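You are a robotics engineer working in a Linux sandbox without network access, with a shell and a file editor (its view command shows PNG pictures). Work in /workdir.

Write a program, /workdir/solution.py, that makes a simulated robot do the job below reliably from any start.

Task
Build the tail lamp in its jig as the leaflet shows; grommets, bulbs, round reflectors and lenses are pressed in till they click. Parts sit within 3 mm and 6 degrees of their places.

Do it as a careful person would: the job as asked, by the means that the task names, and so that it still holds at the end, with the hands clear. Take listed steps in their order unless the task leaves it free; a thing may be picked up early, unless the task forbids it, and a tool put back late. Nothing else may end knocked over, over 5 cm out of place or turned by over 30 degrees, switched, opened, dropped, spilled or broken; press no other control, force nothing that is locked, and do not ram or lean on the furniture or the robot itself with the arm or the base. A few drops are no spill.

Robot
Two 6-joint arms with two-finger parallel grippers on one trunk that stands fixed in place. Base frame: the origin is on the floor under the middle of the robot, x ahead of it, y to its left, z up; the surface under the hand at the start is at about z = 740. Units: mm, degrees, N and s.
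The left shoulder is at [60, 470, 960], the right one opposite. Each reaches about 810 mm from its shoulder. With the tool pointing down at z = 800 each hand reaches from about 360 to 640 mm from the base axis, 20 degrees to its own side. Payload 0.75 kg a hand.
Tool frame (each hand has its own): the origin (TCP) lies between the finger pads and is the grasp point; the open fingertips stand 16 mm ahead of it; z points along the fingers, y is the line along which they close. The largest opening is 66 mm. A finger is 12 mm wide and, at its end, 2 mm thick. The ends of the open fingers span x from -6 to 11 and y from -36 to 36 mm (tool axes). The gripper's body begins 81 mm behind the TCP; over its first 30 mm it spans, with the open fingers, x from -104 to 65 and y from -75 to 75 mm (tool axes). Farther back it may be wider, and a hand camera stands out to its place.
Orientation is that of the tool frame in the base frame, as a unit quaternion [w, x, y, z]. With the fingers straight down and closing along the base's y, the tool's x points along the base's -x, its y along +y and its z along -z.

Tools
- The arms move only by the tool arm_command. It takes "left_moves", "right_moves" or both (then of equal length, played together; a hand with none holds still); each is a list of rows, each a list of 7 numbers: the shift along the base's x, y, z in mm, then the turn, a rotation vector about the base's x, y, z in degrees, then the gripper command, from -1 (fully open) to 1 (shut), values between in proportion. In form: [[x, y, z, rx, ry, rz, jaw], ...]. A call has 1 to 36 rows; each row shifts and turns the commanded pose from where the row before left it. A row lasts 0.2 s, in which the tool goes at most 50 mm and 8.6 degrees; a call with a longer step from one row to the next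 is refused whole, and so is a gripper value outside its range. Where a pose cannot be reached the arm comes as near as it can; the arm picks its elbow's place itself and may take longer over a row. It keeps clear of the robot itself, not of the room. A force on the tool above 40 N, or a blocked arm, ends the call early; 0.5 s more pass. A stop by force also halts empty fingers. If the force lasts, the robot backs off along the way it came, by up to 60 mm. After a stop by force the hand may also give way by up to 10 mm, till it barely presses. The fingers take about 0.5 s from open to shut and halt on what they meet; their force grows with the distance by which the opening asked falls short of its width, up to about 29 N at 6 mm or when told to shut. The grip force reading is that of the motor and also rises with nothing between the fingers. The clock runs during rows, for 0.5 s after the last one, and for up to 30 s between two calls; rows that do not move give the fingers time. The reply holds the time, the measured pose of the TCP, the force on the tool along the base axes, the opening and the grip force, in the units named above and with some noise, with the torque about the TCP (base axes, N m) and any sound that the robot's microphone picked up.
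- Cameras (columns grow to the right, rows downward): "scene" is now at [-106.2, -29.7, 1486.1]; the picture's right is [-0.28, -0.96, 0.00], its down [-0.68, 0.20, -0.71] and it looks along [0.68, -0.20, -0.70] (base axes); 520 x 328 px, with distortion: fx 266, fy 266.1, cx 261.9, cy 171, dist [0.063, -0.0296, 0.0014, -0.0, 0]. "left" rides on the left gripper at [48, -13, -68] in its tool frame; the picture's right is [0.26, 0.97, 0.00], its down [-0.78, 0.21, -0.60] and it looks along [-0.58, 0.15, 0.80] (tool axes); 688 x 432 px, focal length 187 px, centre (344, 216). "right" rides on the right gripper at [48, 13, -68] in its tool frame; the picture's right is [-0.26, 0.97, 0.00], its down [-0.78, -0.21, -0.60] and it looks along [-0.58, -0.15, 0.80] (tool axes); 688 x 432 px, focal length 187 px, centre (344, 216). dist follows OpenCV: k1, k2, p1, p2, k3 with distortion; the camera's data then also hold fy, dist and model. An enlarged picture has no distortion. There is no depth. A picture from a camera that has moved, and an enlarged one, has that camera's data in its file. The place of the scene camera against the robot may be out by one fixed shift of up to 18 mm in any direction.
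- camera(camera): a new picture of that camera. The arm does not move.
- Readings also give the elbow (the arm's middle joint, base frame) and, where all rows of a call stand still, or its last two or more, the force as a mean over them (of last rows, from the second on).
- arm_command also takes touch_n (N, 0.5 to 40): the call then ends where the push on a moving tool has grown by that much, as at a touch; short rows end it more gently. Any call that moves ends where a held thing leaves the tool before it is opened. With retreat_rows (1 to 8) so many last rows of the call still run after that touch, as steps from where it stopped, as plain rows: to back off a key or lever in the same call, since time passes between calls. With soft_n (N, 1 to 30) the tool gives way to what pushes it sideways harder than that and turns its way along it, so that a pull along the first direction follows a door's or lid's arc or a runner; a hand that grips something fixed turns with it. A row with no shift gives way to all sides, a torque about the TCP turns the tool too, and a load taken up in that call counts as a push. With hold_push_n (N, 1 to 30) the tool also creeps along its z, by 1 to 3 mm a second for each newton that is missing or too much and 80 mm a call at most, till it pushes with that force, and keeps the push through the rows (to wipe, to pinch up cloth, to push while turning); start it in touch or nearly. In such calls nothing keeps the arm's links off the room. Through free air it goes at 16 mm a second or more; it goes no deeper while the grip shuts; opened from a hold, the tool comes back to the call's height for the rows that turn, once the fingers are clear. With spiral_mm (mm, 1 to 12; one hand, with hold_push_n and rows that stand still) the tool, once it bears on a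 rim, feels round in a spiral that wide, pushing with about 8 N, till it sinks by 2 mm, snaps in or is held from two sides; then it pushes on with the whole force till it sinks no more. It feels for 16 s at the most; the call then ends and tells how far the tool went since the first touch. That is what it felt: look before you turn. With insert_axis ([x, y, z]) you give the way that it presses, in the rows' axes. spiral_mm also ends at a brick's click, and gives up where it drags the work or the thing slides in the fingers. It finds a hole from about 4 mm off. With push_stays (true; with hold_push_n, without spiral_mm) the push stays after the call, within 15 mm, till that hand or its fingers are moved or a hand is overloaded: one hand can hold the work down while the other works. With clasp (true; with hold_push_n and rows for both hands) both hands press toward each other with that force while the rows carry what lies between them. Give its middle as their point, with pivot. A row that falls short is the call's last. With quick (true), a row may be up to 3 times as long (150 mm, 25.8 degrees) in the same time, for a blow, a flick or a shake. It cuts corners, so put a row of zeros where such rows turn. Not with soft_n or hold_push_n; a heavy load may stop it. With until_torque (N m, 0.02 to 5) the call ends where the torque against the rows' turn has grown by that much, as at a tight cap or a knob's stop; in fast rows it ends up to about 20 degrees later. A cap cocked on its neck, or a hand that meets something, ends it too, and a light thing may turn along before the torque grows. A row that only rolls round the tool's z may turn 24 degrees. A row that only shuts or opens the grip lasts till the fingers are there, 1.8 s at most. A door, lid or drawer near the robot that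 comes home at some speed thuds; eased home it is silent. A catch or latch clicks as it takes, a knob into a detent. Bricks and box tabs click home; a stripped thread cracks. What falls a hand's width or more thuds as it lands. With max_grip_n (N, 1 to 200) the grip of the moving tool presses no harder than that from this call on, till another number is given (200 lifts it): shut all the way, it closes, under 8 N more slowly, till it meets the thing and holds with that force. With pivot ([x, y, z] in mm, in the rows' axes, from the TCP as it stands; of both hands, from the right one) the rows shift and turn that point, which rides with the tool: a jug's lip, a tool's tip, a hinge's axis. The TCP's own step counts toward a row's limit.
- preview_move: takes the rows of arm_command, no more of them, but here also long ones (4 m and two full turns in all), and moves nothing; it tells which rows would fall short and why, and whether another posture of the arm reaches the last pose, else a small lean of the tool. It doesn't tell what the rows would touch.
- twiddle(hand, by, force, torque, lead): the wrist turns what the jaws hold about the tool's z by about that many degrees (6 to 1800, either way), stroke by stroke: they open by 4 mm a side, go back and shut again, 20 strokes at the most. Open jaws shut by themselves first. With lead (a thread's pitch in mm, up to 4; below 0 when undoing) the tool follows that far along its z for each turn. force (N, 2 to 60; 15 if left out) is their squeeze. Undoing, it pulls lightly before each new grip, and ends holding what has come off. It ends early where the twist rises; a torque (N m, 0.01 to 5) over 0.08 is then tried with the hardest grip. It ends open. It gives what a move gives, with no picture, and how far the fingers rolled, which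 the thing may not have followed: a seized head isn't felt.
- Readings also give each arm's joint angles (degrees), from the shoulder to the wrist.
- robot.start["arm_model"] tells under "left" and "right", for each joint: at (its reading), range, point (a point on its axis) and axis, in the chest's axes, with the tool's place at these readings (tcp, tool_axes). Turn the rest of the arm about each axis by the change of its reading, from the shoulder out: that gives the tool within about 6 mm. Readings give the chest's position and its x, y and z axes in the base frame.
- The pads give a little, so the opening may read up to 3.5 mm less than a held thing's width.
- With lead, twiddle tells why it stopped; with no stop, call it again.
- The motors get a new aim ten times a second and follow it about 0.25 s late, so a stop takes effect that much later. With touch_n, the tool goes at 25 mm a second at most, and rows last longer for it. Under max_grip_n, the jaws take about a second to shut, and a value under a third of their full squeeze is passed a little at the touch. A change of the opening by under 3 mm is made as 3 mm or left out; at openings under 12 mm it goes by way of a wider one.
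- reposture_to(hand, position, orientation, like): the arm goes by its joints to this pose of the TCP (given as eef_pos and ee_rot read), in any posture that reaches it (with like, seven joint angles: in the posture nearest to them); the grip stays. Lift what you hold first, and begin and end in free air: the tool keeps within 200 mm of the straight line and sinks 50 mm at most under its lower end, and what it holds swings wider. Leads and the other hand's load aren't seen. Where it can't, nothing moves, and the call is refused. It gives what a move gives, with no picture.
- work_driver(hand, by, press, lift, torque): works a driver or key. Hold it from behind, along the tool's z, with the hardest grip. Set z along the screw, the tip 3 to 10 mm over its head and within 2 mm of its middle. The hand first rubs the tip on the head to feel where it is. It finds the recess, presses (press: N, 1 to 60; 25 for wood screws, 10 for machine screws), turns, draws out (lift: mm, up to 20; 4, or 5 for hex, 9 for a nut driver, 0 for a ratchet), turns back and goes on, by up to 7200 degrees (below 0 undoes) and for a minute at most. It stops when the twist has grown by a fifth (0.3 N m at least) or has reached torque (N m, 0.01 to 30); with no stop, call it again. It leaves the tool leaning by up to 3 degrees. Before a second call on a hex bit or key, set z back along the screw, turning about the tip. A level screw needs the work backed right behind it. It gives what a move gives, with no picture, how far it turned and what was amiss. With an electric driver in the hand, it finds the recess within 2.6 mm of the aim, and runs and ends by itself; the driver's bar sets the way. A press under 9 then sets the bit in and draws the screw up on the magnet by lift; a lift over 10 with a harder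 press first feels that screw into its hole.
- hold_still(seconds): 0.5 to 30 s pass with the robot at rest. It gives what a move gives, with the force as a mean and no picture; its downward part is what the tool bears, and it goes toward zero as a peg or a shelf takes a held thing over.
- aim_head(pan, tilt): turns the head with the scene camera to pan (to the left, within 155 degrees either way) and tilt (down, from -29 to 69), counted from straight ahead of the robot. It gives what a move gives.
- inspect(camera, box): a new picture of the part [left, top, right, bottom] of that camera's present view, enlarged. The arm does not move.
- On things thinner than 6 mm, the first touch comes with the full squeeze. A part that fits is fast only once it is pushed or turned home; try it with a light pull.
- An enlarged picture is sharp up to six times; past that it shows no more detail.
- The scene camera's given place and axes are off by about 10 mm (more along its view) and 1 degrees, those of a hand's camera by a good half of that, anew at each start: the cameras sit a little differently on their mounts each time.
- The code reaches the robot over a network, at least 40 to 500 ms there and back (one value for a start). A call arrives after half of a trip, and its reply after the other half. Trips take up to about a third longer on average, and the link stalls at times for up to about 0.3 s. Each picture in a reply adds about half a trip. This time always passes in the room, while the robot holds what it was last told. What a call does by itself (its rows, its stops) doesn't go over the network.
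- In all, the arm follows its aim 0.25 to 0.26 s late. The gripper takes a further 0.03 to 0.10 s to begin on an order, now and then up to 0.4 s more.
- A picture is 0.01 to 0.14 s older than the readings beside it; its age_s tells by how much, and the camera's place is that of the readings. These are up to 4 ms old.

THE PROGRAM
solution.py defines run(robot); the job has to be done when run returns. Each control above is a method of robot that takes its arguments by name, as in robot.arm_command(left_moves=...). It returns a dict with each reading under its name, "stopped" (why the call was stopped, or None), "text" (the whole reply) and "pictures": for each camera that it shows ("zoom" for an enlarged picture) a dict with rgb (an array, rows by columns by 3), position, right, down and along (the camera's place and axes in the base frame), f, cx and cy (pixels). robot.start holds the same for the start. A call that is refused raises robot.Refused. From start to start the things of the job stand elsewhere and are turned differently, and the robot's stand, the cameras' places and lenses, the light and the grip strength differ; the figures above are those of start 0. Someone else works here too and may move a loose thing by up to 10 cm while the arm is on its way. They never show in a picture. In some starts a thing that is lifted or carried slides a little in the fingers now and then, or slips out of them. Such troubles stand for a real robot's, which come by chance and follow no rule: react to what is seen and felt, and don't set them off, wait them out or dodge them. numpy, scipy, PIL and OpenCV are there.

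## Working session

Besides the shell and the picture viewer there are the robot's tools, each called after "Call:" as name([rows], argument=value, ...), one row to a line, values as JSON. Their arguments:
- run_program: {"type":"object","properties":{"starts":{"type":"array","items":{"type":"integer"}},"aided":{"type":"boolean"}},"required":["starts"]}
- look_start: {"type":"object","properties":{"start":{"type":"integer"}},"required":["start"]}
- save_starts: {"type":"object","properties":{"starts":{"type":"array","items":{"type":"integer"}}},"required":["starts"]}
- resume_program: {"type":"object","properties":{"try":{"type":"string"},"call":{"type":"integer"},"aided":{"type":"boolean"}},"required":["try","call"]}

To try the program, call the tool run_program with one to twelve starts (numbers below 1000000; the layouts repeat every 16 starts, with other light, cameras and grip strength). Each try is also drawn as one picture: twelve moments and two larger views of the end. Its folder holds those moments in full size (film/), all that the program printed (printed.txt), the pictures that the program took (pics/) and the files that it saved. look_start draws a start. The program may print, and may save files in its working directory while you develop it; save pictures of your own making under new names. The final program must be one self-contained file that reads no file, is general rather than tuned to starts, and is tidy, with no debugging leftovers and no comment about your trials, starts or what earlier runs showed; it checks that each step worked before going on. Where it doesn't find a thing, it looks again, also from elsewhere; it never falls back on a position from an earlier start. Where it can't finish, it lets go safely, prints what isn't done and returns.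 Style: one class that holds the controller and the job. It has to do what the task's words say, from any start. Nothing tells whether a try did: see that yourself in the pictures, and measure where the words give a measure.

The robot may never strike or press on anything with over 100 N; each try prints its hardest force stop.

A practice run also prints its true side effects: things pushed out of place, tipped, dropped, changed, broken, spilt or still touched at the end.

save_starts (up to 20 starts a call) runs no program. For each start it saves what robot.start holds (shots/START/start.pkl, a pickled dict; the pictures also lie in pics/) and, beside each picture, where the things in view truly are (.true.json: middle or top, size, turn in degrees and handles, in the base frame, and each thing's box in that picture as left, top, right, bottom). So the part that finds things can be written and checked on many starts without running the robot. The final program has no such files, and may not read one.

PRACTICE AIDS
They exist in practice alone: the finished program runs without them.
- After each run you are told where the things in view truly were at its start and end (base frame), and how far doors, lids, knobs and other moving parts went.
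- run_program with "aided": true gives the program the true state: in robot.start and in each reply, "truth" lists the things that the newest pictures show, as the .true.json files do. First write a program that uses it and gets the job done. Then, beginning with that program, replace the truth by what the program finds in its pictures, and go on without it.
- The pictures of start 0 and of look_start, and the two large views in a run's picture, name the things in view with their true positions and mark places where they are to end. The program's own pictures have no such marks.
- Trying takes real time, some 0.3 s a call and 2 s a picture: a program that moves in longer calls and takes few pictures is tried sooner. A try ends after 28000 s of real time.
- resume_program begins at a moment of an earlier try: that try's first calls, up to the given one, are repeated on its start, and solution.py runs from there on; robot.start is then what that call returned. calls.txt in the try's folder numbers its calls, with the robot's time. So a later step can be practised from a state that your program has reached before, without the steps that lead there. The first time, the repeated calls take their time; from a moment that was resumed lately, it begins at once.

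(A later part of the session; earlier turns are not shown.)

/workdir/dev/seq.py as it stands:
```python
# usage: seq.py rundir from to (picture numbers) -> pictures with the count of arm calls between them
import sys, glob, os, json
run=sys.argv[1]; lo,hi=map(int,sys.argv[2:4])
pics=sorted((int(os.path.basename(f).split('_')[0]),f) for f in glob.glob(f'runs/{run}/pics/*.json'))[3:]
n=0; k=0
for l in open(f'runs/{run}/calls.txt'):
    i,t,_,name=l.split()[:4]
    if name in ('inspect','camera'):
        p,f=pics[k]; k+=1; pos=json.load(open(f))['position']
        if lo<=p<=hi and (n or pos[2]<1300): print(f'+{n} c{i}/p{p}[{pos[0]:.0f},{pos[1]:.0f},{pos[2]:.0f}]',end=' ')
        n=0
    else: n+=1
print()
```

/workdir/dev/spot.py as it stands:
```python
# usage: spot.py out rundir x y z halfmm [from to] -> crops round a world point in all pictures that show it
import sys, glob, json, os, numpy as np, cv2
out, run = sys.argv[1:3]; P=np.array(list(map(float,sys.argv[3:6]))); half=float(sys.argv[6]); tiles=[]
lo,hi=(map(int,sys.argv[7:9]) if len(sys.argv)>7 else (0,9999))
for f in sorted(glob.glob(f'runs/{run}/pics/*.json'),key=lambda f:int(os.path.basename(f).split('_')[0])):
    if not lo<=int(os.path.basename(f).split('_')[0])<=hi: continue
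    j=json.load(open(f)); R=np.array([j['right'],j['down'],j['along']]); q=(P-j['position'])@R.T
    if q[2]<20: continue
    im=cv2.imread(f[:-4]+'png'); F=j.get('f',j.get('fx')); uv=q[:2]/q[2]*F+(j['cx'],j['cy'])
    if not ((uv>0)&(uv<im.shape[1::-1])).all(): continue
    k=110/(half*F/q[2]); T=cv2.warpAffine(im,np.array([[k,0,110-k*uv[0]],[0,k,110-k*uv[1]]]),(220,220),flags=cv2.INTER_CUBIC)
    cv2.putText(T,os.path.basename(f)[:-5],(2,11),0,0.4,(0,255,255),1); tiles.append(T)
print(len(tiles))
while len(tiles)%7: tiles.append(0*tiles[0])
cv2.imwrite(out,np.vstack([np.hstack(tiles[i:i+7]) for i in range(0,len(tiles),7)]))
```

```bash
cd /workdir && python3 dev/inside.py /tmp/in.png 038 124:385,-31,-178 125:406,-33,150 126:413,-60,-1 127:387,-23,2 128:398,-80,178 129:405,-15,-93 130:376,-63,-4 131:340,-28,-92 && python3 -c "
from PIL import Image; print(Image.open('/tmp/in.png').size)"; cat dev/inside.py
```

```text
(1520, 760)
# usage: inside.py out RUN start:x,y,yaw ...   (red lens middle, jig yaw) -> the last close-up of each socket before its lens
import sys, glob, json, os, numpy as np, cv2
out, run = sys.argv[1:3]; tiles=[]
for a in sys.argv[3:]:
    s, r = a.split(':'); x,y,yaw = map(float, r.split(','))
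    c,sn=np.cos(np.radians(yaw)),np.sin(np.radians(yaw))
    fs=sorted(glob.glob(f'runs/{run}_start{s}/pics/*zoom.json'),key=lambda f:int(os.path.basename(f).split('_')[0]))
    for d in (-92,-27,27,92):
        P=np.array([x+c*d,y+sn*d,794]); T=np.zeros((190,190,3),'u1')
        for f in fs[::-1]:
            j=json.load(open(f)); R=np.array([j['right'],j['down'],j['along']]); q=(P-j['position'])@R.T
            if q[2]<20 or np.linalg.norm(q)>210: continue
            im=cv2.imread(f[:-4]+'png'); size=np.array(im.shape[1::-1]); uv=q[:2]/q[2]*j['f']+(j['cx'],j['cy'])
            if np.linalg.norm(uv-size/2)*q[2]/j['f']>24: continue
            hsv=cv2.cvtColor(im,cv2.COLOR_BGR2HSV); h,w=im.shape[:2]; mid=hsv[h//4:-h//4,w//4:-w//4]
            if ((mid[...,1]>110)&(mid[...,2]>70)&((mid[...,0]<25)|(mid[...,0]>160))).mean()>0.25: continue
            T=cv2.resize(im,(190,190),interpolation=cv2.INTER_AREA); cv2.putText(T,f'{s} {d} '+os.path.basename(f)[:-10],(2,11),0,0.4,(0,255,255),1); break
        tiles.append(T)
while len(tiles)%8: tiles.append(0*tiles[0])
cv2.imwrite(out,np.vstack([np.hstack(tiles[i:i+8]) for i in range(0,len(tiles),8)]))
```

View /tmp/in.png

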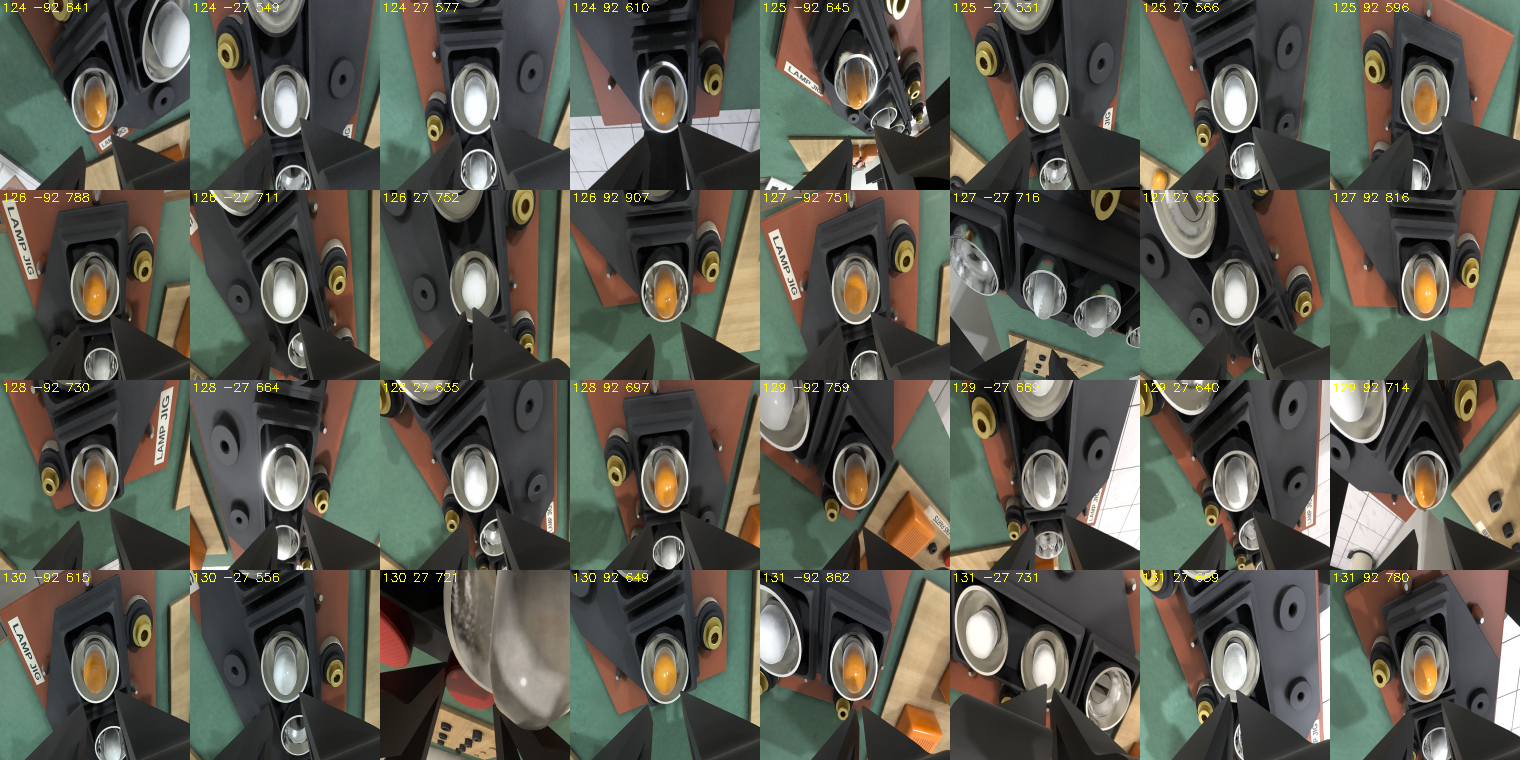

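```bash
cd /workdir && python3 dev/spot.py /tmp/sp.png runs/038_start130 403 -65 794 40 560 660 | tail -2; python3 -c "
from PIL import Image; print(Image.open('/tmp/sp.png').size)"
```

```text
0Traceback (most recent call last):
  File "/workdir/dev/spot.py", line 15, in <module>
    cv2.imwrite(out,np.vstack([np.hstack(tiles[i:i+7]) for i in range(0,len(tiles),7)]))
                    ~~~~~~~~~^^^^^^^^^^^^^^^^^^^^^^^^^^^^^^^^^^^^^^^^^^^^^^^^^^^^^^^^^^
    return _nx.concatenate(arrs, 0, dtype=dtype, casting=casting)
           ~~~~~~~~~~~~~~~^^^^^^^^^^^^^^^^^^^^^^^^^^^^^^^^^^^^^^^
ValueError: need at least one array to concatenate
Traceback (most recent call last):
  File "<string>", line 2, in <module>
    from PIL import Image; print(Image.open('/tmp/sp.png').size)
                                 ~~~~~~~~~~^^^^^^^^^^^^^^^
FileNotFoundError: [Errno 2] No such file or directory: '/tmp/sp.png'
```

View /tmp/sp.png

```text
The path /tmp/sp.png does not exist. Please provide a valid path.
```

Call:
run_program(starts=[132,133,134,135,136,137,138,139])

```text
start 132: the program ran to its end; ended at 2231 s after 1269 calls; force stops 0; side effects: lamp grommet on the floor; picture: runs/039_start132/film.png
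truly, at the start (base frame, mm): lamp jig middle [571.0, -12.0, 756.0], turned -14.0 degrees; lamp housing middle [633.0, 269.0, 764.0], turned -89.0 degrees; reflector bowl middle [706.0, -182.0, 757.0], turned -164.0 degrees; reflector bowl middle [720.0, -313.0, 757.0], turned 124.0 degrees; reflector bowl middle [655.0, -366.0, 762.0], turned -90.0 degrees; reflector bowl middle [654.0, -530.0, 753.0], turned -148.0 degrees; steel collar middle [401.0, -296.0, 761.0], turned 10.0 degrees; steel collar middle [438.0, -304.0, 761.0], turned -64.0 degrees; steel collar middle [400.0, -488.0, 749.0], turned -176.0 degrees; amber bulb middle [494.0, -203.0, 770.0], turned -56.0 degrees; white bulb middle [522.0, -300.0, 770.0], turned 3.0 degrees; white bulb middle [407.0, -379.0, 770.0], turned 103.0 degrees; amber bulb middle [550.0, -446.0, 770.0], turned -104.0 degrees; amber lens middle [524.0, 187.0, 767.0], turned -89.0 degrees; red lens middle [522.0, 317.0, 767.0], turned -89.0 degrees; amber lens middle [439.0, 186.0, 767.0], turned -89.0 degrees
truly, at the end (base frame, mm): lamp jig middle [460.0, -1.0, 756.0], turned -4.0 degrees; lamp housing middle [460.0, 0.0, 777.0], turned -3.0 degrees; reflector bowl middle [706.0, -182.0, 757.0], turned -164.0 degrees; reflector bowl middle [720.0, -313.0, 757.0], turned 124.0 degrees; reflector bowl middle [655.0, -366.0, 762.0], turned -90.0 degrees; reflector bowl middle [654.0, -530.0, 753.0], turned -148.0 degrees; steel collar middle [401.0, -296.0, 761.0], turned 10.0 degrees; steel collar middle [400.0, -488.0, 749.0], turned -176.0 degrees; amber bulb middle [494.0, -203.0, 770.0], turned -56.0 degrees; white bulb middle [522.0, -300.0, 770.0], turned 3.0 degrees; white bulb middle [407.0, -379.0, 770.0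], turned 103.0 degrees; amber bulb middle [550.0, -446.0, 770.0], turned -104.0 degrees; amber lens middle [524.0, 187.0, 767.0], turned -89.0 degrees; red lens middle [522.0, 317.0, 767.0], turned -89.0 degrees; amber lens middle [439.0, 186.0, 767.0], turned -89.0 degrees; round reflector middle [424.0, 332.0, 758.0], turned 158.0 degrees
Trying again: the right arm was stopped: stopped in row 5 (right hand): the held thing left the tool; the commanded pose is now the measured one.
Trying again: no grommet is to be seen.
Trying again: no grommet is to be seen.
Trying again: no grommet is to be seen.
Trying again: no grommet is to be seen.
Trying again: no grommet is to be seen.
Trying again: the grommet is not where it was seen.
Trying again: no grommet is to be seen.
Trying again: no grommet is to be seen.
Trying again: no grommet is to be seen.
Trying again: no grommet is to be seen.
Trying again: no grommet is to be seen.
Trying again: no grommet is to be seen.
Trying again: no grommet is to be seen.
Trying again: no grommet is to be seen.
Not fitted: grommet, collar, collar, collar, bowl, bowl, bowl, bowl, white bulb, white bulb, amber bulb, amber bulb, reflector, reflector, red lens, amber lens, amber lens

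start 133: the program ran to its end; ended at 1502 s after 980 calls; force stops 0; side effects: none; picture: runs/039_start133/film.png
truly, at the start (base frame, mm): lamp jig middle [511.0, 30.0, 756.0], turned 179.0 degrees; lamp housing middle [528.0, 270.0, 764.0], turned -90.0 degrees; reflector bowl middle [591.0, -212.0, 762.0], turned -156.0 degrees; reflector bowl middle [532.0, -325.0, 762.0], turned 81.0 degrees; reflector bowl middle [623.0, -284.0, 753.0], turned -155.0 degrees; reflector bowl middle [474.0, -494.0, 758.0], turned 64.0 degrees; steel collar middle [465.0, -292.0, 761.0], turned -62.0 degrees; steel collar middle [302.0, -286.0, 761.0], turned -55.0 degrees; steel collar middle [408.0, -459.0, 761.0], turned -86.0 degrees; amber bulb middle [514.0, -202.0, 770.0], turned -35.0 degrees; white bulb middle [632.0, -316.0, 750.0], turned -87.0 degrees; white bulb middle [460.0, -377.0, 770.0], turned 157.0 degrees; amber bulb middle [526.0, -512.0, 761.0], turned 99.0 degrees; amber lens middle [418.0, 190.0, 767.0], turned -90.0 degrees; red lens middle [405.0, 388.0, 767.0], turned -101.0 degrees; amber lens middle [333.0, 190.0, 767.0], turned -90.0 degrees
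truly, at the end (base frame, mm): lamp jig middle [393.0, 1.0, 756.0], turned 180.0 degrees; lamp housing middle [393.0, 1.0, 777.0], turned -180.0 degrees; reflector bowl middle [301.0, -10.0, 789.0], turned 86.0 degrees; reflector bowl middle [419.0, -9.0, 789.0], turned -138.0 degrees; steel collar middle [485.0, -57.0, 775.0], turned -46.0 degrees; steel collar middle [393.0, -57.0, 775.0], turned -69.0 degrees; steel collar middle [301.0, -57.0, 775.0], turned -90.0 degrees; amber bulb middle [301.0, -10.0, 794.0], turned -1.0 degrees; white bulb middle [366.0, -9.0, 794.0], turned -179.0 degrees; amber lens middle [485.0, -9.0, 803.0], turned 0.0 degrees; red lens middle [393.0, -9.0, 803.0], turned -180.0 degrees; amber lens middle [301.0, -10.0, 803.0], turned 0.0 degrees; round reflector middle [362.0, 49.0, 776.0], turned 4.0 degrees; round reflector middle [422.0, 49.0, 776.0], turned -117.0 degrees; rubber grommet middle [393.0, -57.0, 769.0], turned -87.0 degrees; rubber grommet middle [485.0, -57.0, 769.0], turned -131.0 degrees
Trying again: the right hand fell short of its place.
The tail lamp is built.

start 134: the program ran to its end; ended at 1575 s after 1013 calls; force stops 0; side effects: none; picture: runs/039_start134/film.png
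truly, at the start (base frame, mm): lamp jig middle [480.0, -30.0, 756.0], turned -90.0 degrees; lamp housing middle [528.0, 270.0, 764.0], turned -90.0 degrees; reflector bowl middle [415.0, -464.0, 762.0], turned 78.0 degrees; reflector bowl middle [592.0, -300.0, 762.0], turned -5.0 degrees; reflector bowl middle [555.0, -366.0, 762.0], turned -90.0 degrees; reflector bowl middle [571.0, -517.0, 753.0], turned -19.0 degrees; steel collar middle [507.0, -347.0, 761.0], turned 180.0 degrees; steel collar middle [341.0, -384.0, 761.0], turned -70.0 degrees; steel collar middle [595.0, -464.0, 761.0], turned 15.0 degrees; amber bulb middle [446.0, -219.0, 770.0], turned 79.0 degrees; white bulb middle [452.0, -323.0, 770.0], turned -74.0 degrees; white bulb middle [446.0, -366.0, 770.0], turned -21.0 degrees; amber bulb middle [496.0, -483.0, 761.0], turned -161.0 degrees; amber lens middle [418.0, 190.0, 767.0], turned -90.0 degrees; red lens middle [418.0, 320.0, 767.0], turned -90.0 degrees; amber lens middle [333.0, 190.0, 767.0], turned -90.0 degrees
truly, at the end (base frame, mm): lamp jig middle [330.0, -27.0, 756.0], turned -93.0 degrees; lamp housing middle [331.0, -27.0, 777.0], turned -92.0 degrees; reflector bowl middle [340.0, -55.0, 789.0], turned -7.0 degrees; reflector bowl middle [342.0, 0.0, 789.0], turned -20.0 degrees; steel collar middle [386.0, -121.0, 775.0], turned -160.0 degrees; steel collar middle [392.0, 63.0, 775.0], turned 49.0 degrees; steel collar middle [389.0, -29.0, 775.0], turned 21.0 degrees; amber lens middle [344.0, 64.0, 803.0], turned -92.0 degrees; red lens middle [341.0, -28.0, 803.0], turned 88.0 degrees; amber lens middle [338.0, -120.0, 803.0], turned -92.0 degrees; round reflector middle [282.0, -56.0, 776.0], turned -37.0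 degrees; round reflector middle [284.0, 4.0, 776.0], turned -73.0 degrees; rubber grommet middle [386.0, -121.0, 769.0], turned -148.0 degrees; rubber grommet middle [392.0, 63.0, 769.0], turned 60.0 degrees; rusty pad pin middle [583.0, 654.0, 921.0], turned -105.0 degrees; worn brake pad middle [583.0, 653.0, 907.0], turned -105.0 degrees
Trying again: the grommet is not where it was seen.
Trying again: the reflector does not go in.
The tail lamp is built.

start 135: the program ran to its end; ended at 1283 s after 894 calls; force stops 0; side effects: none; picture: runs/039_start135/film.png
truly, at the start (base frame, mm): lamp jig middle [515.0, -67.0, 756.0], turned 175.0 degrees; lamp housing middle [540.0, 277.0, 764.0], turned -86.0 degrees; reflector bowl middle [551.0, -214.0, 762.0], turned -89.0 degrees; reflector bowl middle [553.0, -286.0, 762.0], turned -89.0 degrees; reflector bowl middle [587.0, -360.0, 762.0], turned -95.0 degrees; reflector bowl middle [511.0, -530.0, 753.0], turned -14.0 degrees; steel collar middle [425.0, -363.0, 761.0], turned 158.0 degrees; steel collar middle [514.0, -368.0, 761.0], turned 156.0 degrees; steel collar middle [306.0, -456.0, 761.0], turned 76.0 degrees; amber bulb middle [383.0, -203.0, 770.0], turned -172.0 degrees; white bulb middle [486.0, -313.0, 770.0], turned 25.0 degrees; white bulb middle [373.0, -281.0, 770.0], turned 80.0 degrees; amber bulb middle [443.0, -498.0, 761.0], turned -79.0 degrees; amber lens middle [436.0, 190.0, 767.0], turned -86.0 degrees; red lens middle [427.0, 320.0, 767.0], turned -86.0 degrees; amber lens middle [351.0, 184.0, 767.0], turned -86.0 degrees
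truly, at the end (base frame, mm): lamp jig middle [397.0, -2.0, 756.0], turned 173.0 degrees; lamp housing middle [396.0, -2.0, 777.0], turned 174.0 degrees; reflector bowl middle [486.0, -22.0, 789.0], turned 14.0 degrees; steel collar middle [482.0, -69.0, 775.0], turned -58.0 degrees; steel collar middle [390.0, -60.0, 775.0], turned 132.0 degrees; steel collar middle [299.0, -51.0, 775.0], turned 81.0 degrees; amber bulb middle [303.0, -3.0, 794.0], turned -5.0 degrees; white bulb middle [422.0, -15.0, 794.0], turned -6.0 degrees; amber lens middle [487.0, -21.0, 803.0], turned -6.0 degrees; red lens middle [395.0, -12.0, 803.0], turned -6.0 degrees; amber lens middle [303.0, -3.0, 803.0], turned -6.0 degrees; round reflector middle [431.0, 42.0, 776.0], turned -61.0 degrees; round reflector middle [371.0, 48.0, 776.0], turned -84.0 degrees; rubber grommet middle [482.0, -69.0, 769.0], turned -38.0 degrees; rubber grommet middle [299.0, -51.0, 769.0], turned -51.0 degrees; rubber grommet middle [390.0, -60.0, 769.0], turned 120.0 degrees
Trying again: the fingers did not close on the collar.
The tail lamp is built.

start 136: the program ran to its end; ended at 1558 s after 932 calls; force stops 0; side effects: none; picture: runs/039_start136/film.png
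truly, at the start (base frame, mm): lamp jig middle [428.0, -162.0, 756.0], turned -13.0 degrees; lamp housing middle [489.0, 192.0, 764.0], turned -81.0 degrees; reflector bowl middle [536.0, -318.0, 762.0], turned 39.0 degrees; reflector bowl middle [538.0, -404.0, 762.0], turned 165.0 degrees; reflector bowl middle [540.0, -472.0, 762.0], turned -18.0 degrees; reflector bowl middle [505.0, -538.0, 762.0], turned -90.0 degrees; steel collar middle [457.0, -357.0, 761.0], turned -179.0 degrees; steel collar middle [260.0, -429.0, 761.0], turned -22.0 degrees; steel collar middle [261.0, -337.0, 761.0], turned 91.0 degrees; amber bulb middle [382.0, -308.0, 770.0], turned 178.0 degrees; white bulb middle [349.0, -407.0, 770.0], turned 117.0 degrees; white bulb middle [430.0, -466.0, 772.0], turned -90.0 degrees; amber bulb middle [467.0, -594.0, 761.0], turned 57.0 degrees; amber lens middle [393.0, 96.0, 767.0], turned -81.0 degrees; red lens middle [373.0, 225.0, 767.0], turned -81.0 degrees; amber lens middle [309.0, 83.0, 767.0], turned -81.0 degrees
truly, at the end (base frame, mm): lamp jig middle [359.0, -61.0, 756.0], turned 0.0 degrees; lamp housing middle [358.0, -60.0, 777.0], turned 0.0 degrees; reflector bowl middle [451.0, -50.0, 789.0], turned 69.0 degrees; reflector bowl middle [332.0, -50.0, 789.0], turned 173.0 degrees; reflector bowl middle [386.0, -50.0, 789.0], turned 24.0 degrees; steel collar middle [267.0, -1.0, 775.0], turned -139.0 degrees; steel collar middle [359.0, -2.0, 775.0], turned -112.0 degrees; steel collar middle [451.0, -3.0, 775.0], turned 35.0 degrees; amber lens middle [266.0, -49.0, 803.0], turned 0.0 degrees; red lens middle [358.0, -50.0, 803.0], turned 0.0 degrees; amber lens middle [450.0, -50.0, 803.0], turned 179.0 degrees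; round reflector middle [388.0, -108.0, 776.0], turned 177.0 degrees; round reflector middle [328.0, -108.0, 776.0], turned 146.0 degrees; rubber grommet middle [451.0, -2.0, 769.0], turned 158.0 degrees; rusty pad pin middle [533.0, 554.0, 921.0], turned -105.0 degrees; worn brake pad middle [533.0, 553.0, 907.0], turned -105.0 degrees
Trying again: the collar is not home.
Trying again: the white bulb has turned in the fingers.
The tail lamp is built.

start 137: the program ran to its end; ended at 1357 s after 881 calls; force stops 0; side effects: none; picture: runs/039_start137/film.png
truly, at the start (base frame, mm): lamp jig middle [500.0, -48.0, 756.0], turned -1.0 degrees; lamp housing middle [574.0, 243.0, 764.0], turned -97.0 degrees; reflector bowl middle [555.0, -272.0, 762.0], turned -90.0 degrees; reflector bowl middle [529.0, -342.0, 762.0], turned -105.0 degrees; reflector bowl middle [604.0, -401.0, 762.0], turned -26.0 degrees; reflector bowl middle [536.0, -502.0, 762.0], turned -31.0 degrees; steel collar middle [368.0, -423.0, 761.0], turned 6.0 degrees; steel collar middle [309.0, -353.0, 761.0], turned -119.0 degrees; steel collar middle [290.0, -523.0, 752.0], turned -6.0 degrees; amber bulb middle [307.0, -296.0, 759.0], turned -67.0 degrees; white bulb middle [612.0, -336.0, 761.0], turned -80.0 degrees; white bulb middle [349.0, -329.0, 770.0], turned -116.0 degrees; amber bulb middle [494.0, -563.0, 761.0], turned -97.0 degrees; amber lens middle [441.0, 138.0, 767.0], turned -89.0 degrees; red lens middle [439.0, 268.0, 767.0], turned -89.0 degrees; amber lens middle [356.0, 138.0, 767.0], turned -89.0 degrees
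truly, at the end (base frame, mm): lamp jig middle [392.0, -16.0, 756.0], turned -2.0 degrees; lamp housing middle [392.0, -15.0, 777.0], turned -2.0 degrees; reflector bowl middle [365.0, -5.0, 789.0], turned -118.0 degrees; steel collar middle [485.0, 40.0, 775.0], turned 157.0 degrees; amber bulb middle [484.0, -8.0, 794.0], turned -1.0 degrees; white bulb middle [365.0, -4.0, 794.0], turned 177.0 degrees; amber bulb middle [300.0, -2.0, 794.0], turned 178.0 degrees; amber lens middle [300.0, -2.0, 803.0], turned -1.0 degrees; red lens middle [392.0, -5.0, 803.0], turned 178.0 degrees; amber lens middle [484.0, -8.0, 803.0], turned -2.0 degrees; round reflector middle [420.0, -64.0, 776.0], turned -52.0 degrees; round reflector middle [360.0, -62.0, 776.0], turned -151.0 degrees; rubber grommet middle [486.0, 40.0, 769.0], turned -108.0 degrees; bulb parts board middle [450.0, -380.0, 752.0], turned -90.0 degrees; worn brake pad middle [583.0, 603.0, 907.0], turned -105.0 degrees; worn brake pad middle [587.0, 617.0, 907.0], turned 75.0 degrees
The tail lamp is built.

start 138: the program ran to its end; ended at 1285 s after 873 calls; force stops 0; side effects: none; picture: runs/039_start138/film.png
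truly, at the start (base frame, mm): lamp jig middle [437.0, -50.0, 756.0], turned -1.0 degrees; lamp housing middle [564.0, 281.0, 764.0], turned -97.0 degrees; reflector bowl middle [550.0, -210.0, 762.0], turned -88.0 degrees; reflector bowl middle [553.0, -282.0, 762.0], turned -88.0 degrees; reflector bowl middle [555.0, -354.0, 762.0], turned -88.0 degrees; reflector bowl middle [549.0, -485.0, 758.0], turned -172.0 degrees; steel collar middle [374.0, -268.0, 761.0], turned 81.0 degrees; steel collar middle [505.0, -278.0, 761.0], turned 119.0 degrees; steel collar middle [337.0, -445.0, 761.0], turned -156.0 degrees; amber bulb middle [439.0, -427.0, 770.0], turned -160.0 degrees; white bulb middle [612.0, -282.0, 761.0], turned -75.0 degrees; white bulb middle [488.0, -318.0, 770.0], turned -25.0 degrees; amber bulb middle [494.0, -502.0, 750.0], turned 10.0 degrees; amber lens middle [403.0, 216.0, 767.0], turned -170.0 degrees; red lens middle [408.0, 322.0, 767.0], turned -89.0 degrees; amber lens middle [316.0, 272.0, 767.0], turned -114.0 degrees
truly, at the end (base frame, mm): lamp jig middle [391.0, -39.0, 756.0], turned -1.0 degrees; lamp housing middle [391.0, -38.0, 777.0], turned -1.0 degrees; reflector bowl middle [363.0, -28.0, 789.0], turned -91.0 degrees; reflector bowl middle [299.0, -26.0, 789.0], turned -86.0 degrees; steel collar middle [300.0, 22.0, 775.0], turned 88.0 degrees; steel collar middle [392.0, 20.0, 775.0], turned 86.0 degrees; steel collar middle [484.0, 18.0, 775.0], turned 157.0 degrees; white bulb middle [418.0, -28.0, 794.0], turned 0.0 degrees; amber lens middle [299.0, -26.0, 803.0], turned 179.0 degrees; red lens middle [391.0, -28.0, 803.0], turned -1.0 degrees; amber lens middle [483.0, -30.0, 803.0], turned -1.0 degrees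; round reflector middle [420.0, -86.0, 776.0], turned -75.0 degrees; round reflector middle [360.0, -85.0, 776.0], turned 42.0 degrees; rubber grommet middle [300.0, 22.0, 769.0], turned -130.0 degrees; rubber grommet middle [484.0, 18.0, 769.0], turned 57.0 degrees; rusty pad pin middle [583.0, 654.0, 921.0], turned -105.0 degrees
The tail lamp is built.

start 139: the program ran to its end; ended at 1441 s after 1011 calls; force stops 0; side effects: none; picture: runs/039_start139/film.png
truly, at the start (base frame, mm): lamp jig middle [544.0, -31.0, 756.0], turned 171.0 degrees; lamp housing middle [672.0, 287.0, 764.0], turned 101.0 degrees; reflector bowl middle [463.0, -164.0, 758.0], turned -144.0 degrees; reflector bowl middle [724.0, -292.0, 753.0], turned 143.0 degrees; reflector bowl middle [655.0, -366.0, 762.0], turned -90.0 degrees; reflector bowl middle [555.0, -502.0, 753.0], turned -96.0 degrees; steel collar middle [467.0, -271.0, 761.0], turned -36.0 degrees; steel collar middle [417.0, -306.0, 761.0], turned -105.0 degrees; steel collar middle [387.0, -420.0, 752.0], turned -33.0 degrees; amber bulb middle [523.0, -230.0, 770.0], turned -94.0 degrees; white bulb middle [634.0, -283.0, 770.0], turned 157.0 degrees; white bulb middle [611.0, -362.0, 770.0], turned 176.0 degrees; amber bulb middle [652.0, -514.0, 761.0], turned 72.0 degrees; amber lens middle [515.0, 193.0, 767.0], turned -88.0 degrees; red lens middle [510.0, 323.0, 767.0], turned -88.0 degrees; amber lens middle [430.0, 190.0, 767.0], turned -88.0 degrees
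truly, at the end (base frame, mm): lamp jig middle [462.0, 27.0, 756.0], turned 174.0 degrees; lamp housing middle [461.0, 27.0, 777.0], turned 175.0 degrees; reflector bowl middle [434.0, 19.0, 789.0], turned 178.0 degrees; steel collar middle [456.0, -31.0, 775.0], turned 29.0 degrees; steel collar middle [364.0, -23.0, 775.0], turned -82.0 degrees; steel collar middle [548.0, -39.0, 775.0], turned -65.0 degrees; amber bulb middle [369.0, 25.0, 794.0], turned 174.0 degrees; amber lens middle [552.0, 9.0, 803.0], turned -5.0 degrees; red lens middle [461.0, 17.0, 803.0], turned 175.0 degrees; amber lens middle [369.0, 25.0, 803.0], turned -5.0 degrees; round reflector middle [436.0, 77.0, 776.0], turned -78.0 degrees; round reflector middle [496.0, 72.0, 776.0], turned -176.0 degrees; rubber grommet middle [456.0, -31.0, 769.0], turned 134.0 degrees; rubber grommet middle [365.0, -23.0, 769.0], turned -16.0 degrees; rubber grommet middle [548.0, -39.0, 769.0], turned 13.0 degrees
Trying again: something is in the way of the white bulb.
The tail lamp is built.
```

```bash
cd /workdir && cmp solution.py /tmp/solution_038.py && echo same && python3 dev/inside.py /tmp/in.png 039 133:393,-9,180 134:341,-28,-92 135:395,-12,174 136:358,-50,0 137:392,-5,-2 138:391,-28,-1 139:461,17,175; cat dev/spot.py; ls runs/039_start132 ; grep -n "left the tool" runs/039_start132/calls.txt | head; sed -n 1,3p runs/039_start132/calls.txt | cut -c1-200; ls runs/038_start130/pics | grep png | awk -F_ '$1>500 && $1<730' | tr '\n' ' '
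```

```text
same
# usage: spot.py out rundir x y z halfmm [from to] -> crops round a world point in all pictures that show it
import sys, glob, json, os, numpy as np, cv2
out, run = sys.argv[1:3]; P=np.array(list(map(float,sys.argv[3:6]))); half=float(sys.argv[6]); tiles=[]
lo,hi=(map(int,sys.argv[7:9]) if len(sys.argv)>7 else (0,9999))
for f in sorted(glob.glob(f'runs/{run}/pics/*.json'),key=lambda f:int(os.path.basename(f).split('_')[0])):
    if not lo<=int(os.path.basename(f).split('_')[0])<=hi: continue
    j=json.load(open(f)); R=np.array([j['right'],j['down'],j['along']]); q=(P-j['position'])@R.T
    if q[2]<20: continue
    im=cv2.imread(f[:-4]+'png'); F=j.get('f',j.get('fx')); uv=q[:2]/q[2]*F+(j['cx'],j['cy'])
    if not ((uv>0)&(uv<im.shape[1::-1])).all(): continue
    k=110/(half*F/q[2]); T=cv2.warpAffine(im,np.array([[k,0,110-k*uv[0]],[0,k,110-k*uv[1]]]),(220,220),flags=cv2.INTER_CUBIC)
    cv2.putText(T,os.path.basename(f)[:-5],(2,11),0,0.4,(0,255,255),1); tiles.append(T)
print(len(tiles))
while len(tiles)%7: tiles.append(0*tiles[0])
cv2.imwrite(out,np.vstack([np.hstack(tiles[i:i+7]) for i in range(0,len(tiles),7)]))
calls.txt
film
film.png
pics
printed.txt
solution.py
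1 5.1 s arm_command
2 7.1 s arm_command
3 8.2 s aim_head
513_zoom.png 516_zoom.png 524_zoom.png 528_zoom.png 530_zoom.png 533_zoom.png 540_zoom.png 543_zoom.png 545_zoom.png 556_zoom.png 558_zoom.png 560_zoom.png 569_zoom.png 572_zoom.png 574_zoom.png 585_zoom.png 587_zoom.png 589_zoom.png 599_zoom.png 602_zoom.png 604_zoom.png 615_zoom.png 617_zoom.png 619_zoom.png 629_zoom.png 632_zoom.png 635_zoom.png 649_zoom.png 652_zoom.png 654_zoom.png 657_zoom.png 668_zoom.png 671_zoom.png 685_zoom.png 688_zoom.png 692_zoom.png 695_zoom.png 708_zoom.png 711_zoom.png 721_zoom.png 726_zoom.png 
```

View /tmp/in.png

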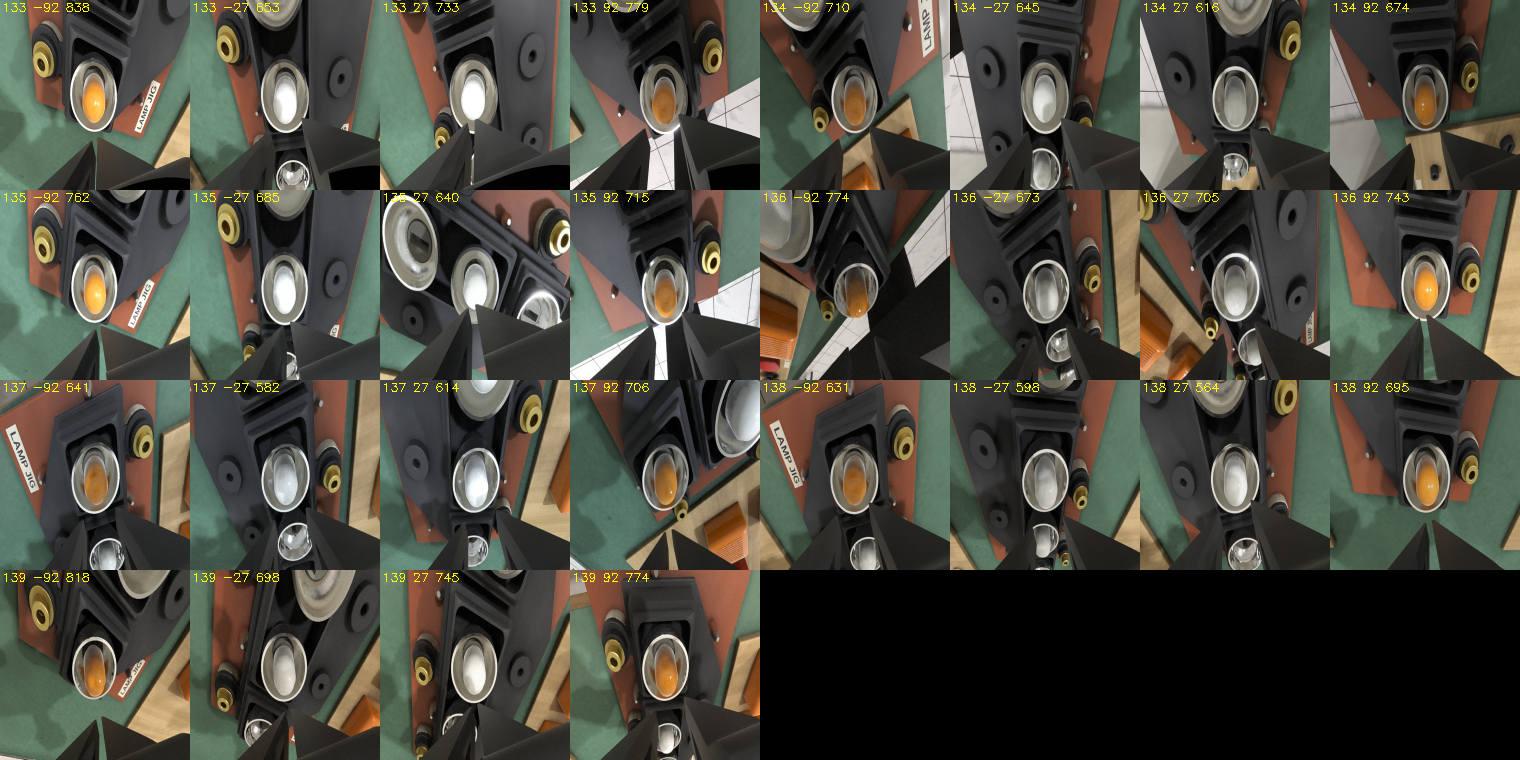

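View /workdir/runs/039_start132/film.png

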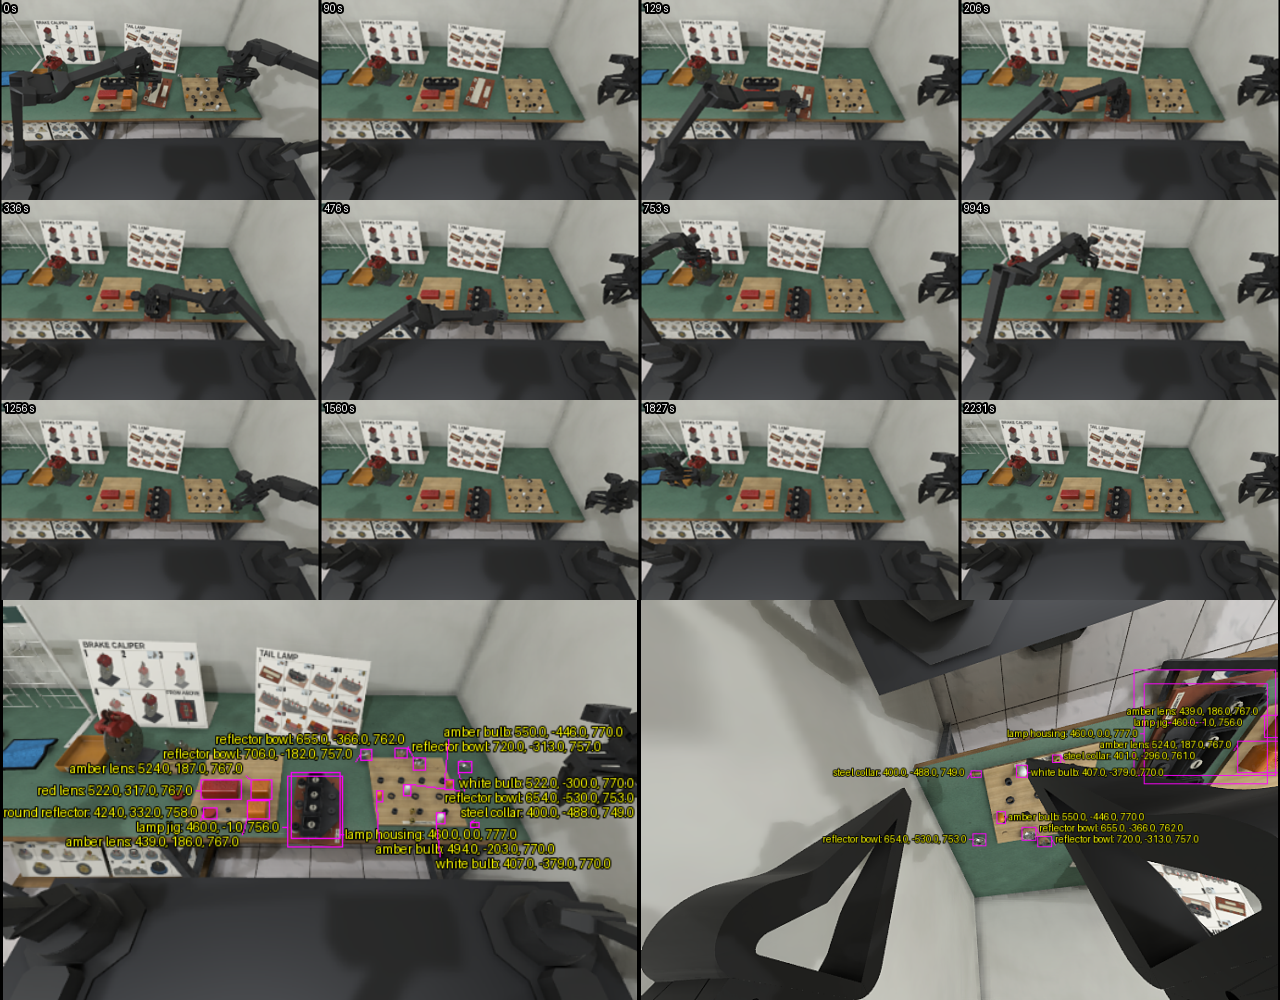

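```bash
cd /workdir && python3 dev/spot.py /tmp/sp.png 038_start130 403 -65 794 40 556 660; python3 dev/seq.py 039_start132 60 230 2>&1 | cut -c1-1500 | tail -5; awk '$2>300 && $2<480' runs/039_start132/calls.txt | grep -v arm_command | tr '\n' ';' | cut -c1-1500
```

```text
4
+31 c71/p86[432,44,916] +1 c73/p88[486,33,880] +17 c91/p109[466,46,920] +2 c94/p113[486,186,918] +1 c96/p115[588,330,888] +9 c106/p127[413,-34,882] +2 c110/p131[417,-30,868] +8 c120/p142[418,-31,858] +3 c125/p147[418,-31,898] +2 c128/p151[382,-254,872] +1 c130/p153[424,-298,868] +9 c140/p164[346,7,868] +1 c142/p166[346,7,853] +7 c150/p175[347,7,846] +7 c158/p184[347,4,845] +5 c164/p191[-112,-0,1473] +1 c173/p201[516,-369,872] +2 c176/p204[446,-200,858] +7 c184/p213[356,4,871] +2 c187/p216[356,2,852] +8 c196/p226[357,-0,839] +3 c200/p230[358,2,869] 
173 302.1 s inspect;176 310.7 s inspect;184 324.1 s inspect;187 327.6 s inspect;196 337.2 s inspect;200 341.7 s inspect;204 345.9 s inspect;215 358.2 s inspect;218 368.5 s inspect;220 372.9 s inspect;222 381.8 s inspect;234 399.6 s inspect;242 411.9 s inspect;244 416.2 s inspect;246 423.6 s inspect;255 438.9 s inspect;264 458.8 s inspect;267 463.8 s inspect;269 469.1 s inspect;
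```

View /tmp/sp.png

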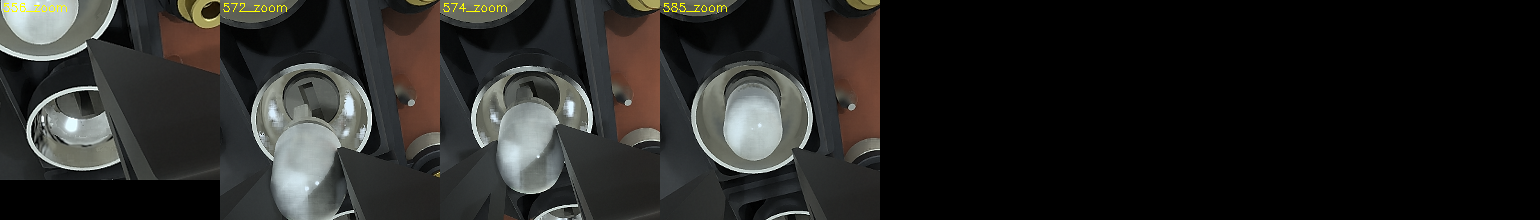

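```bash
cd /workdir && python3 dev/seq.py 039_start132 200 330 2>&1 | cut -c1-1500 | tail -5; ls runs/039_start132/pics | grep png | awk -F_ '$1>=230 && $1<330' | tr '\n' ' '; sed -n 214,262p runs/039_start132/calls.txt | awk '{printf "%s:%s:%s ", $1,$2,substr($4,1,4)}'
```

```text
+1 c173/p201[516,-369,872] +2 c176/p204[446,-200,858] +7 c184/p213[356,4,871] +2 c187/p216[356,2,852] +8 c196/p226[357,-0,839] +3 c200/p230[358,2,869] +3 c204/p234[354,9,866] +10 c215/p246[351,7,872] +2 c218/p249[278,-121,860] +1 c220/p251[248,-232,877] +1 c222/p254[312,-138,794] +11 c234/p266[384,-130,862] +7 c242/p275[508,-200,872] +1 c244/p277[400,-259,867] +1 c246/p279[367,-116,865] +8 c255/p289[456,-168,824] +8 c264/p299[422,37,868] +2 c267/p302[404,28,900] +1 c269/p304[405,-71,870] +10 c280/p316[516,120,866] +1 c282/p318[521,121,851] +8 c291/p327[522,119,839] 
230_zoom.png 234_zoom.png 246_zoom.png 249_zoom.png 251_zoom.png 254_zoom.png 266_zoom.png 275_zoom.png 277_zoom.png 279_zoom.png 289_zoom.png 299_zoom.png 302_zoom.png 304_zoom.png 316_zoom.png 318_zoom.png 327_zoom.png 214:358.2:arm_ 215:358.2:insp 216:363.4:arm_ 217:368.4:arm_ 218:368.5:insp 219:372.9:arm_ 220:372.9:insp 221:381.7:arm_ 222:381.8:insp 223:383.5:arm_ 224:384.7:arm_ 225:385.6:arm_ 226:386.8:arm_ 227:387.8:arm_ 228:388.8:arm_ 229:389.8:arm_ 230:391.3:arm_ 231:392.7:arm_ 232:393.6:arm_ 233:399.6:arm_ 234:399.6:insp 235:401.2:arm_ 236:402.6:arm_ 237:403.6:arm_ 238:405.0:arm_ 239:406.3:arm_ 240:409.2:arm_ 241:411.8:arm_ 242:411.9:insp 243:416.1:arm_ 244:416.2:insp 245:423.5:arm_ 246:423.6:insp 247:425.3:arm_ 248:426.5:arm_ 249:427.4:arm_ 250:428.6:arm_ 251:429.6:arm_ 252:431.4:arm_ 253:432.8:arm_ 254:438.8:arm_ 255:438.9:insp 256:440.5:arm_ 257:441.9:arm_ 258:442.9:arm_ 259:444.3:arm_ 260:445.6:arm_ 261:446.7:arm_ 262:451.9:arm_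 
```

```bash
cd /workdir && grep -n "    def " solution.py | awk -F'def ' '{split($1,a,":"); split($2,b,"("); printf "%s:%s ", a[1], b[1]}'
```

```text
582:colours 751:__init__ 778:add_frame 787:add_arm 803:reading 808:error_terms 817:bend 823:follow 834:world 837:middle 840:top 843:relative 852:fuse 876:surprise 879:loosen 884:assume 890:attach 900:camera_pose 904:known 907:shows 911:surroundings 929:blockers 932:assembly 938:sighting 945:observe 963:respin 974:look 987:enlarge 994:glance 998:floor_at 1011:on_lamp 1015:tray 1019:judge 1056:grounded 1065:recognise 1071:guess 1088:find_board 1118:lamp_edges 1126:candidates 1145:find 1152:worth 1173:adopt 1193:unexplained 1197:outside 1210:take_stock 1239:map_bench 1256:tool 1259:pinch 1262:opening 1265:joints_for 1270:command 1294:listen 1303:balance 1307:trace 1315:glide 1322:settle 1337:grip 1342:travel 1350:park 1356:cross 1375:push 1384:ease 1390:relief 1403:crowding 1414:reach_costs 1426:pose_costs 1433:place_costs 1443:fitting_costs 1449:resting_places 1471:plan 1501:plan_shove 1521:release_pose 1533:effort 1549:plan_slide 1558:moved 1561:track 1564:in_way 1568:passable 1592:survey 1604:viewpoints 1625:view_from 1630:orient 1638:calibrate 1654:scan 1663:loose 1666:seek 1684:examine 1720:miss 1728:holds 1731:seize 1735:above 1757:take 1769:lift 1772:let_go 1782:sight 1805:put_down 1809:over 1819:shove 1831:slide_jig 1839:place 1860:offset 1867:insert 1872:over 1875:height 1878:enters 1919:press 1930:over 1948:is_started 1954:is_home 1958:fit 1979:record 1989:reopen 1993:relatch 2015:handle 2041:open_seats 2046:advance 2056:clear_hands 2073:persist 2090:prepare 2106:place_jig 2118:undone 2121:build 
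```

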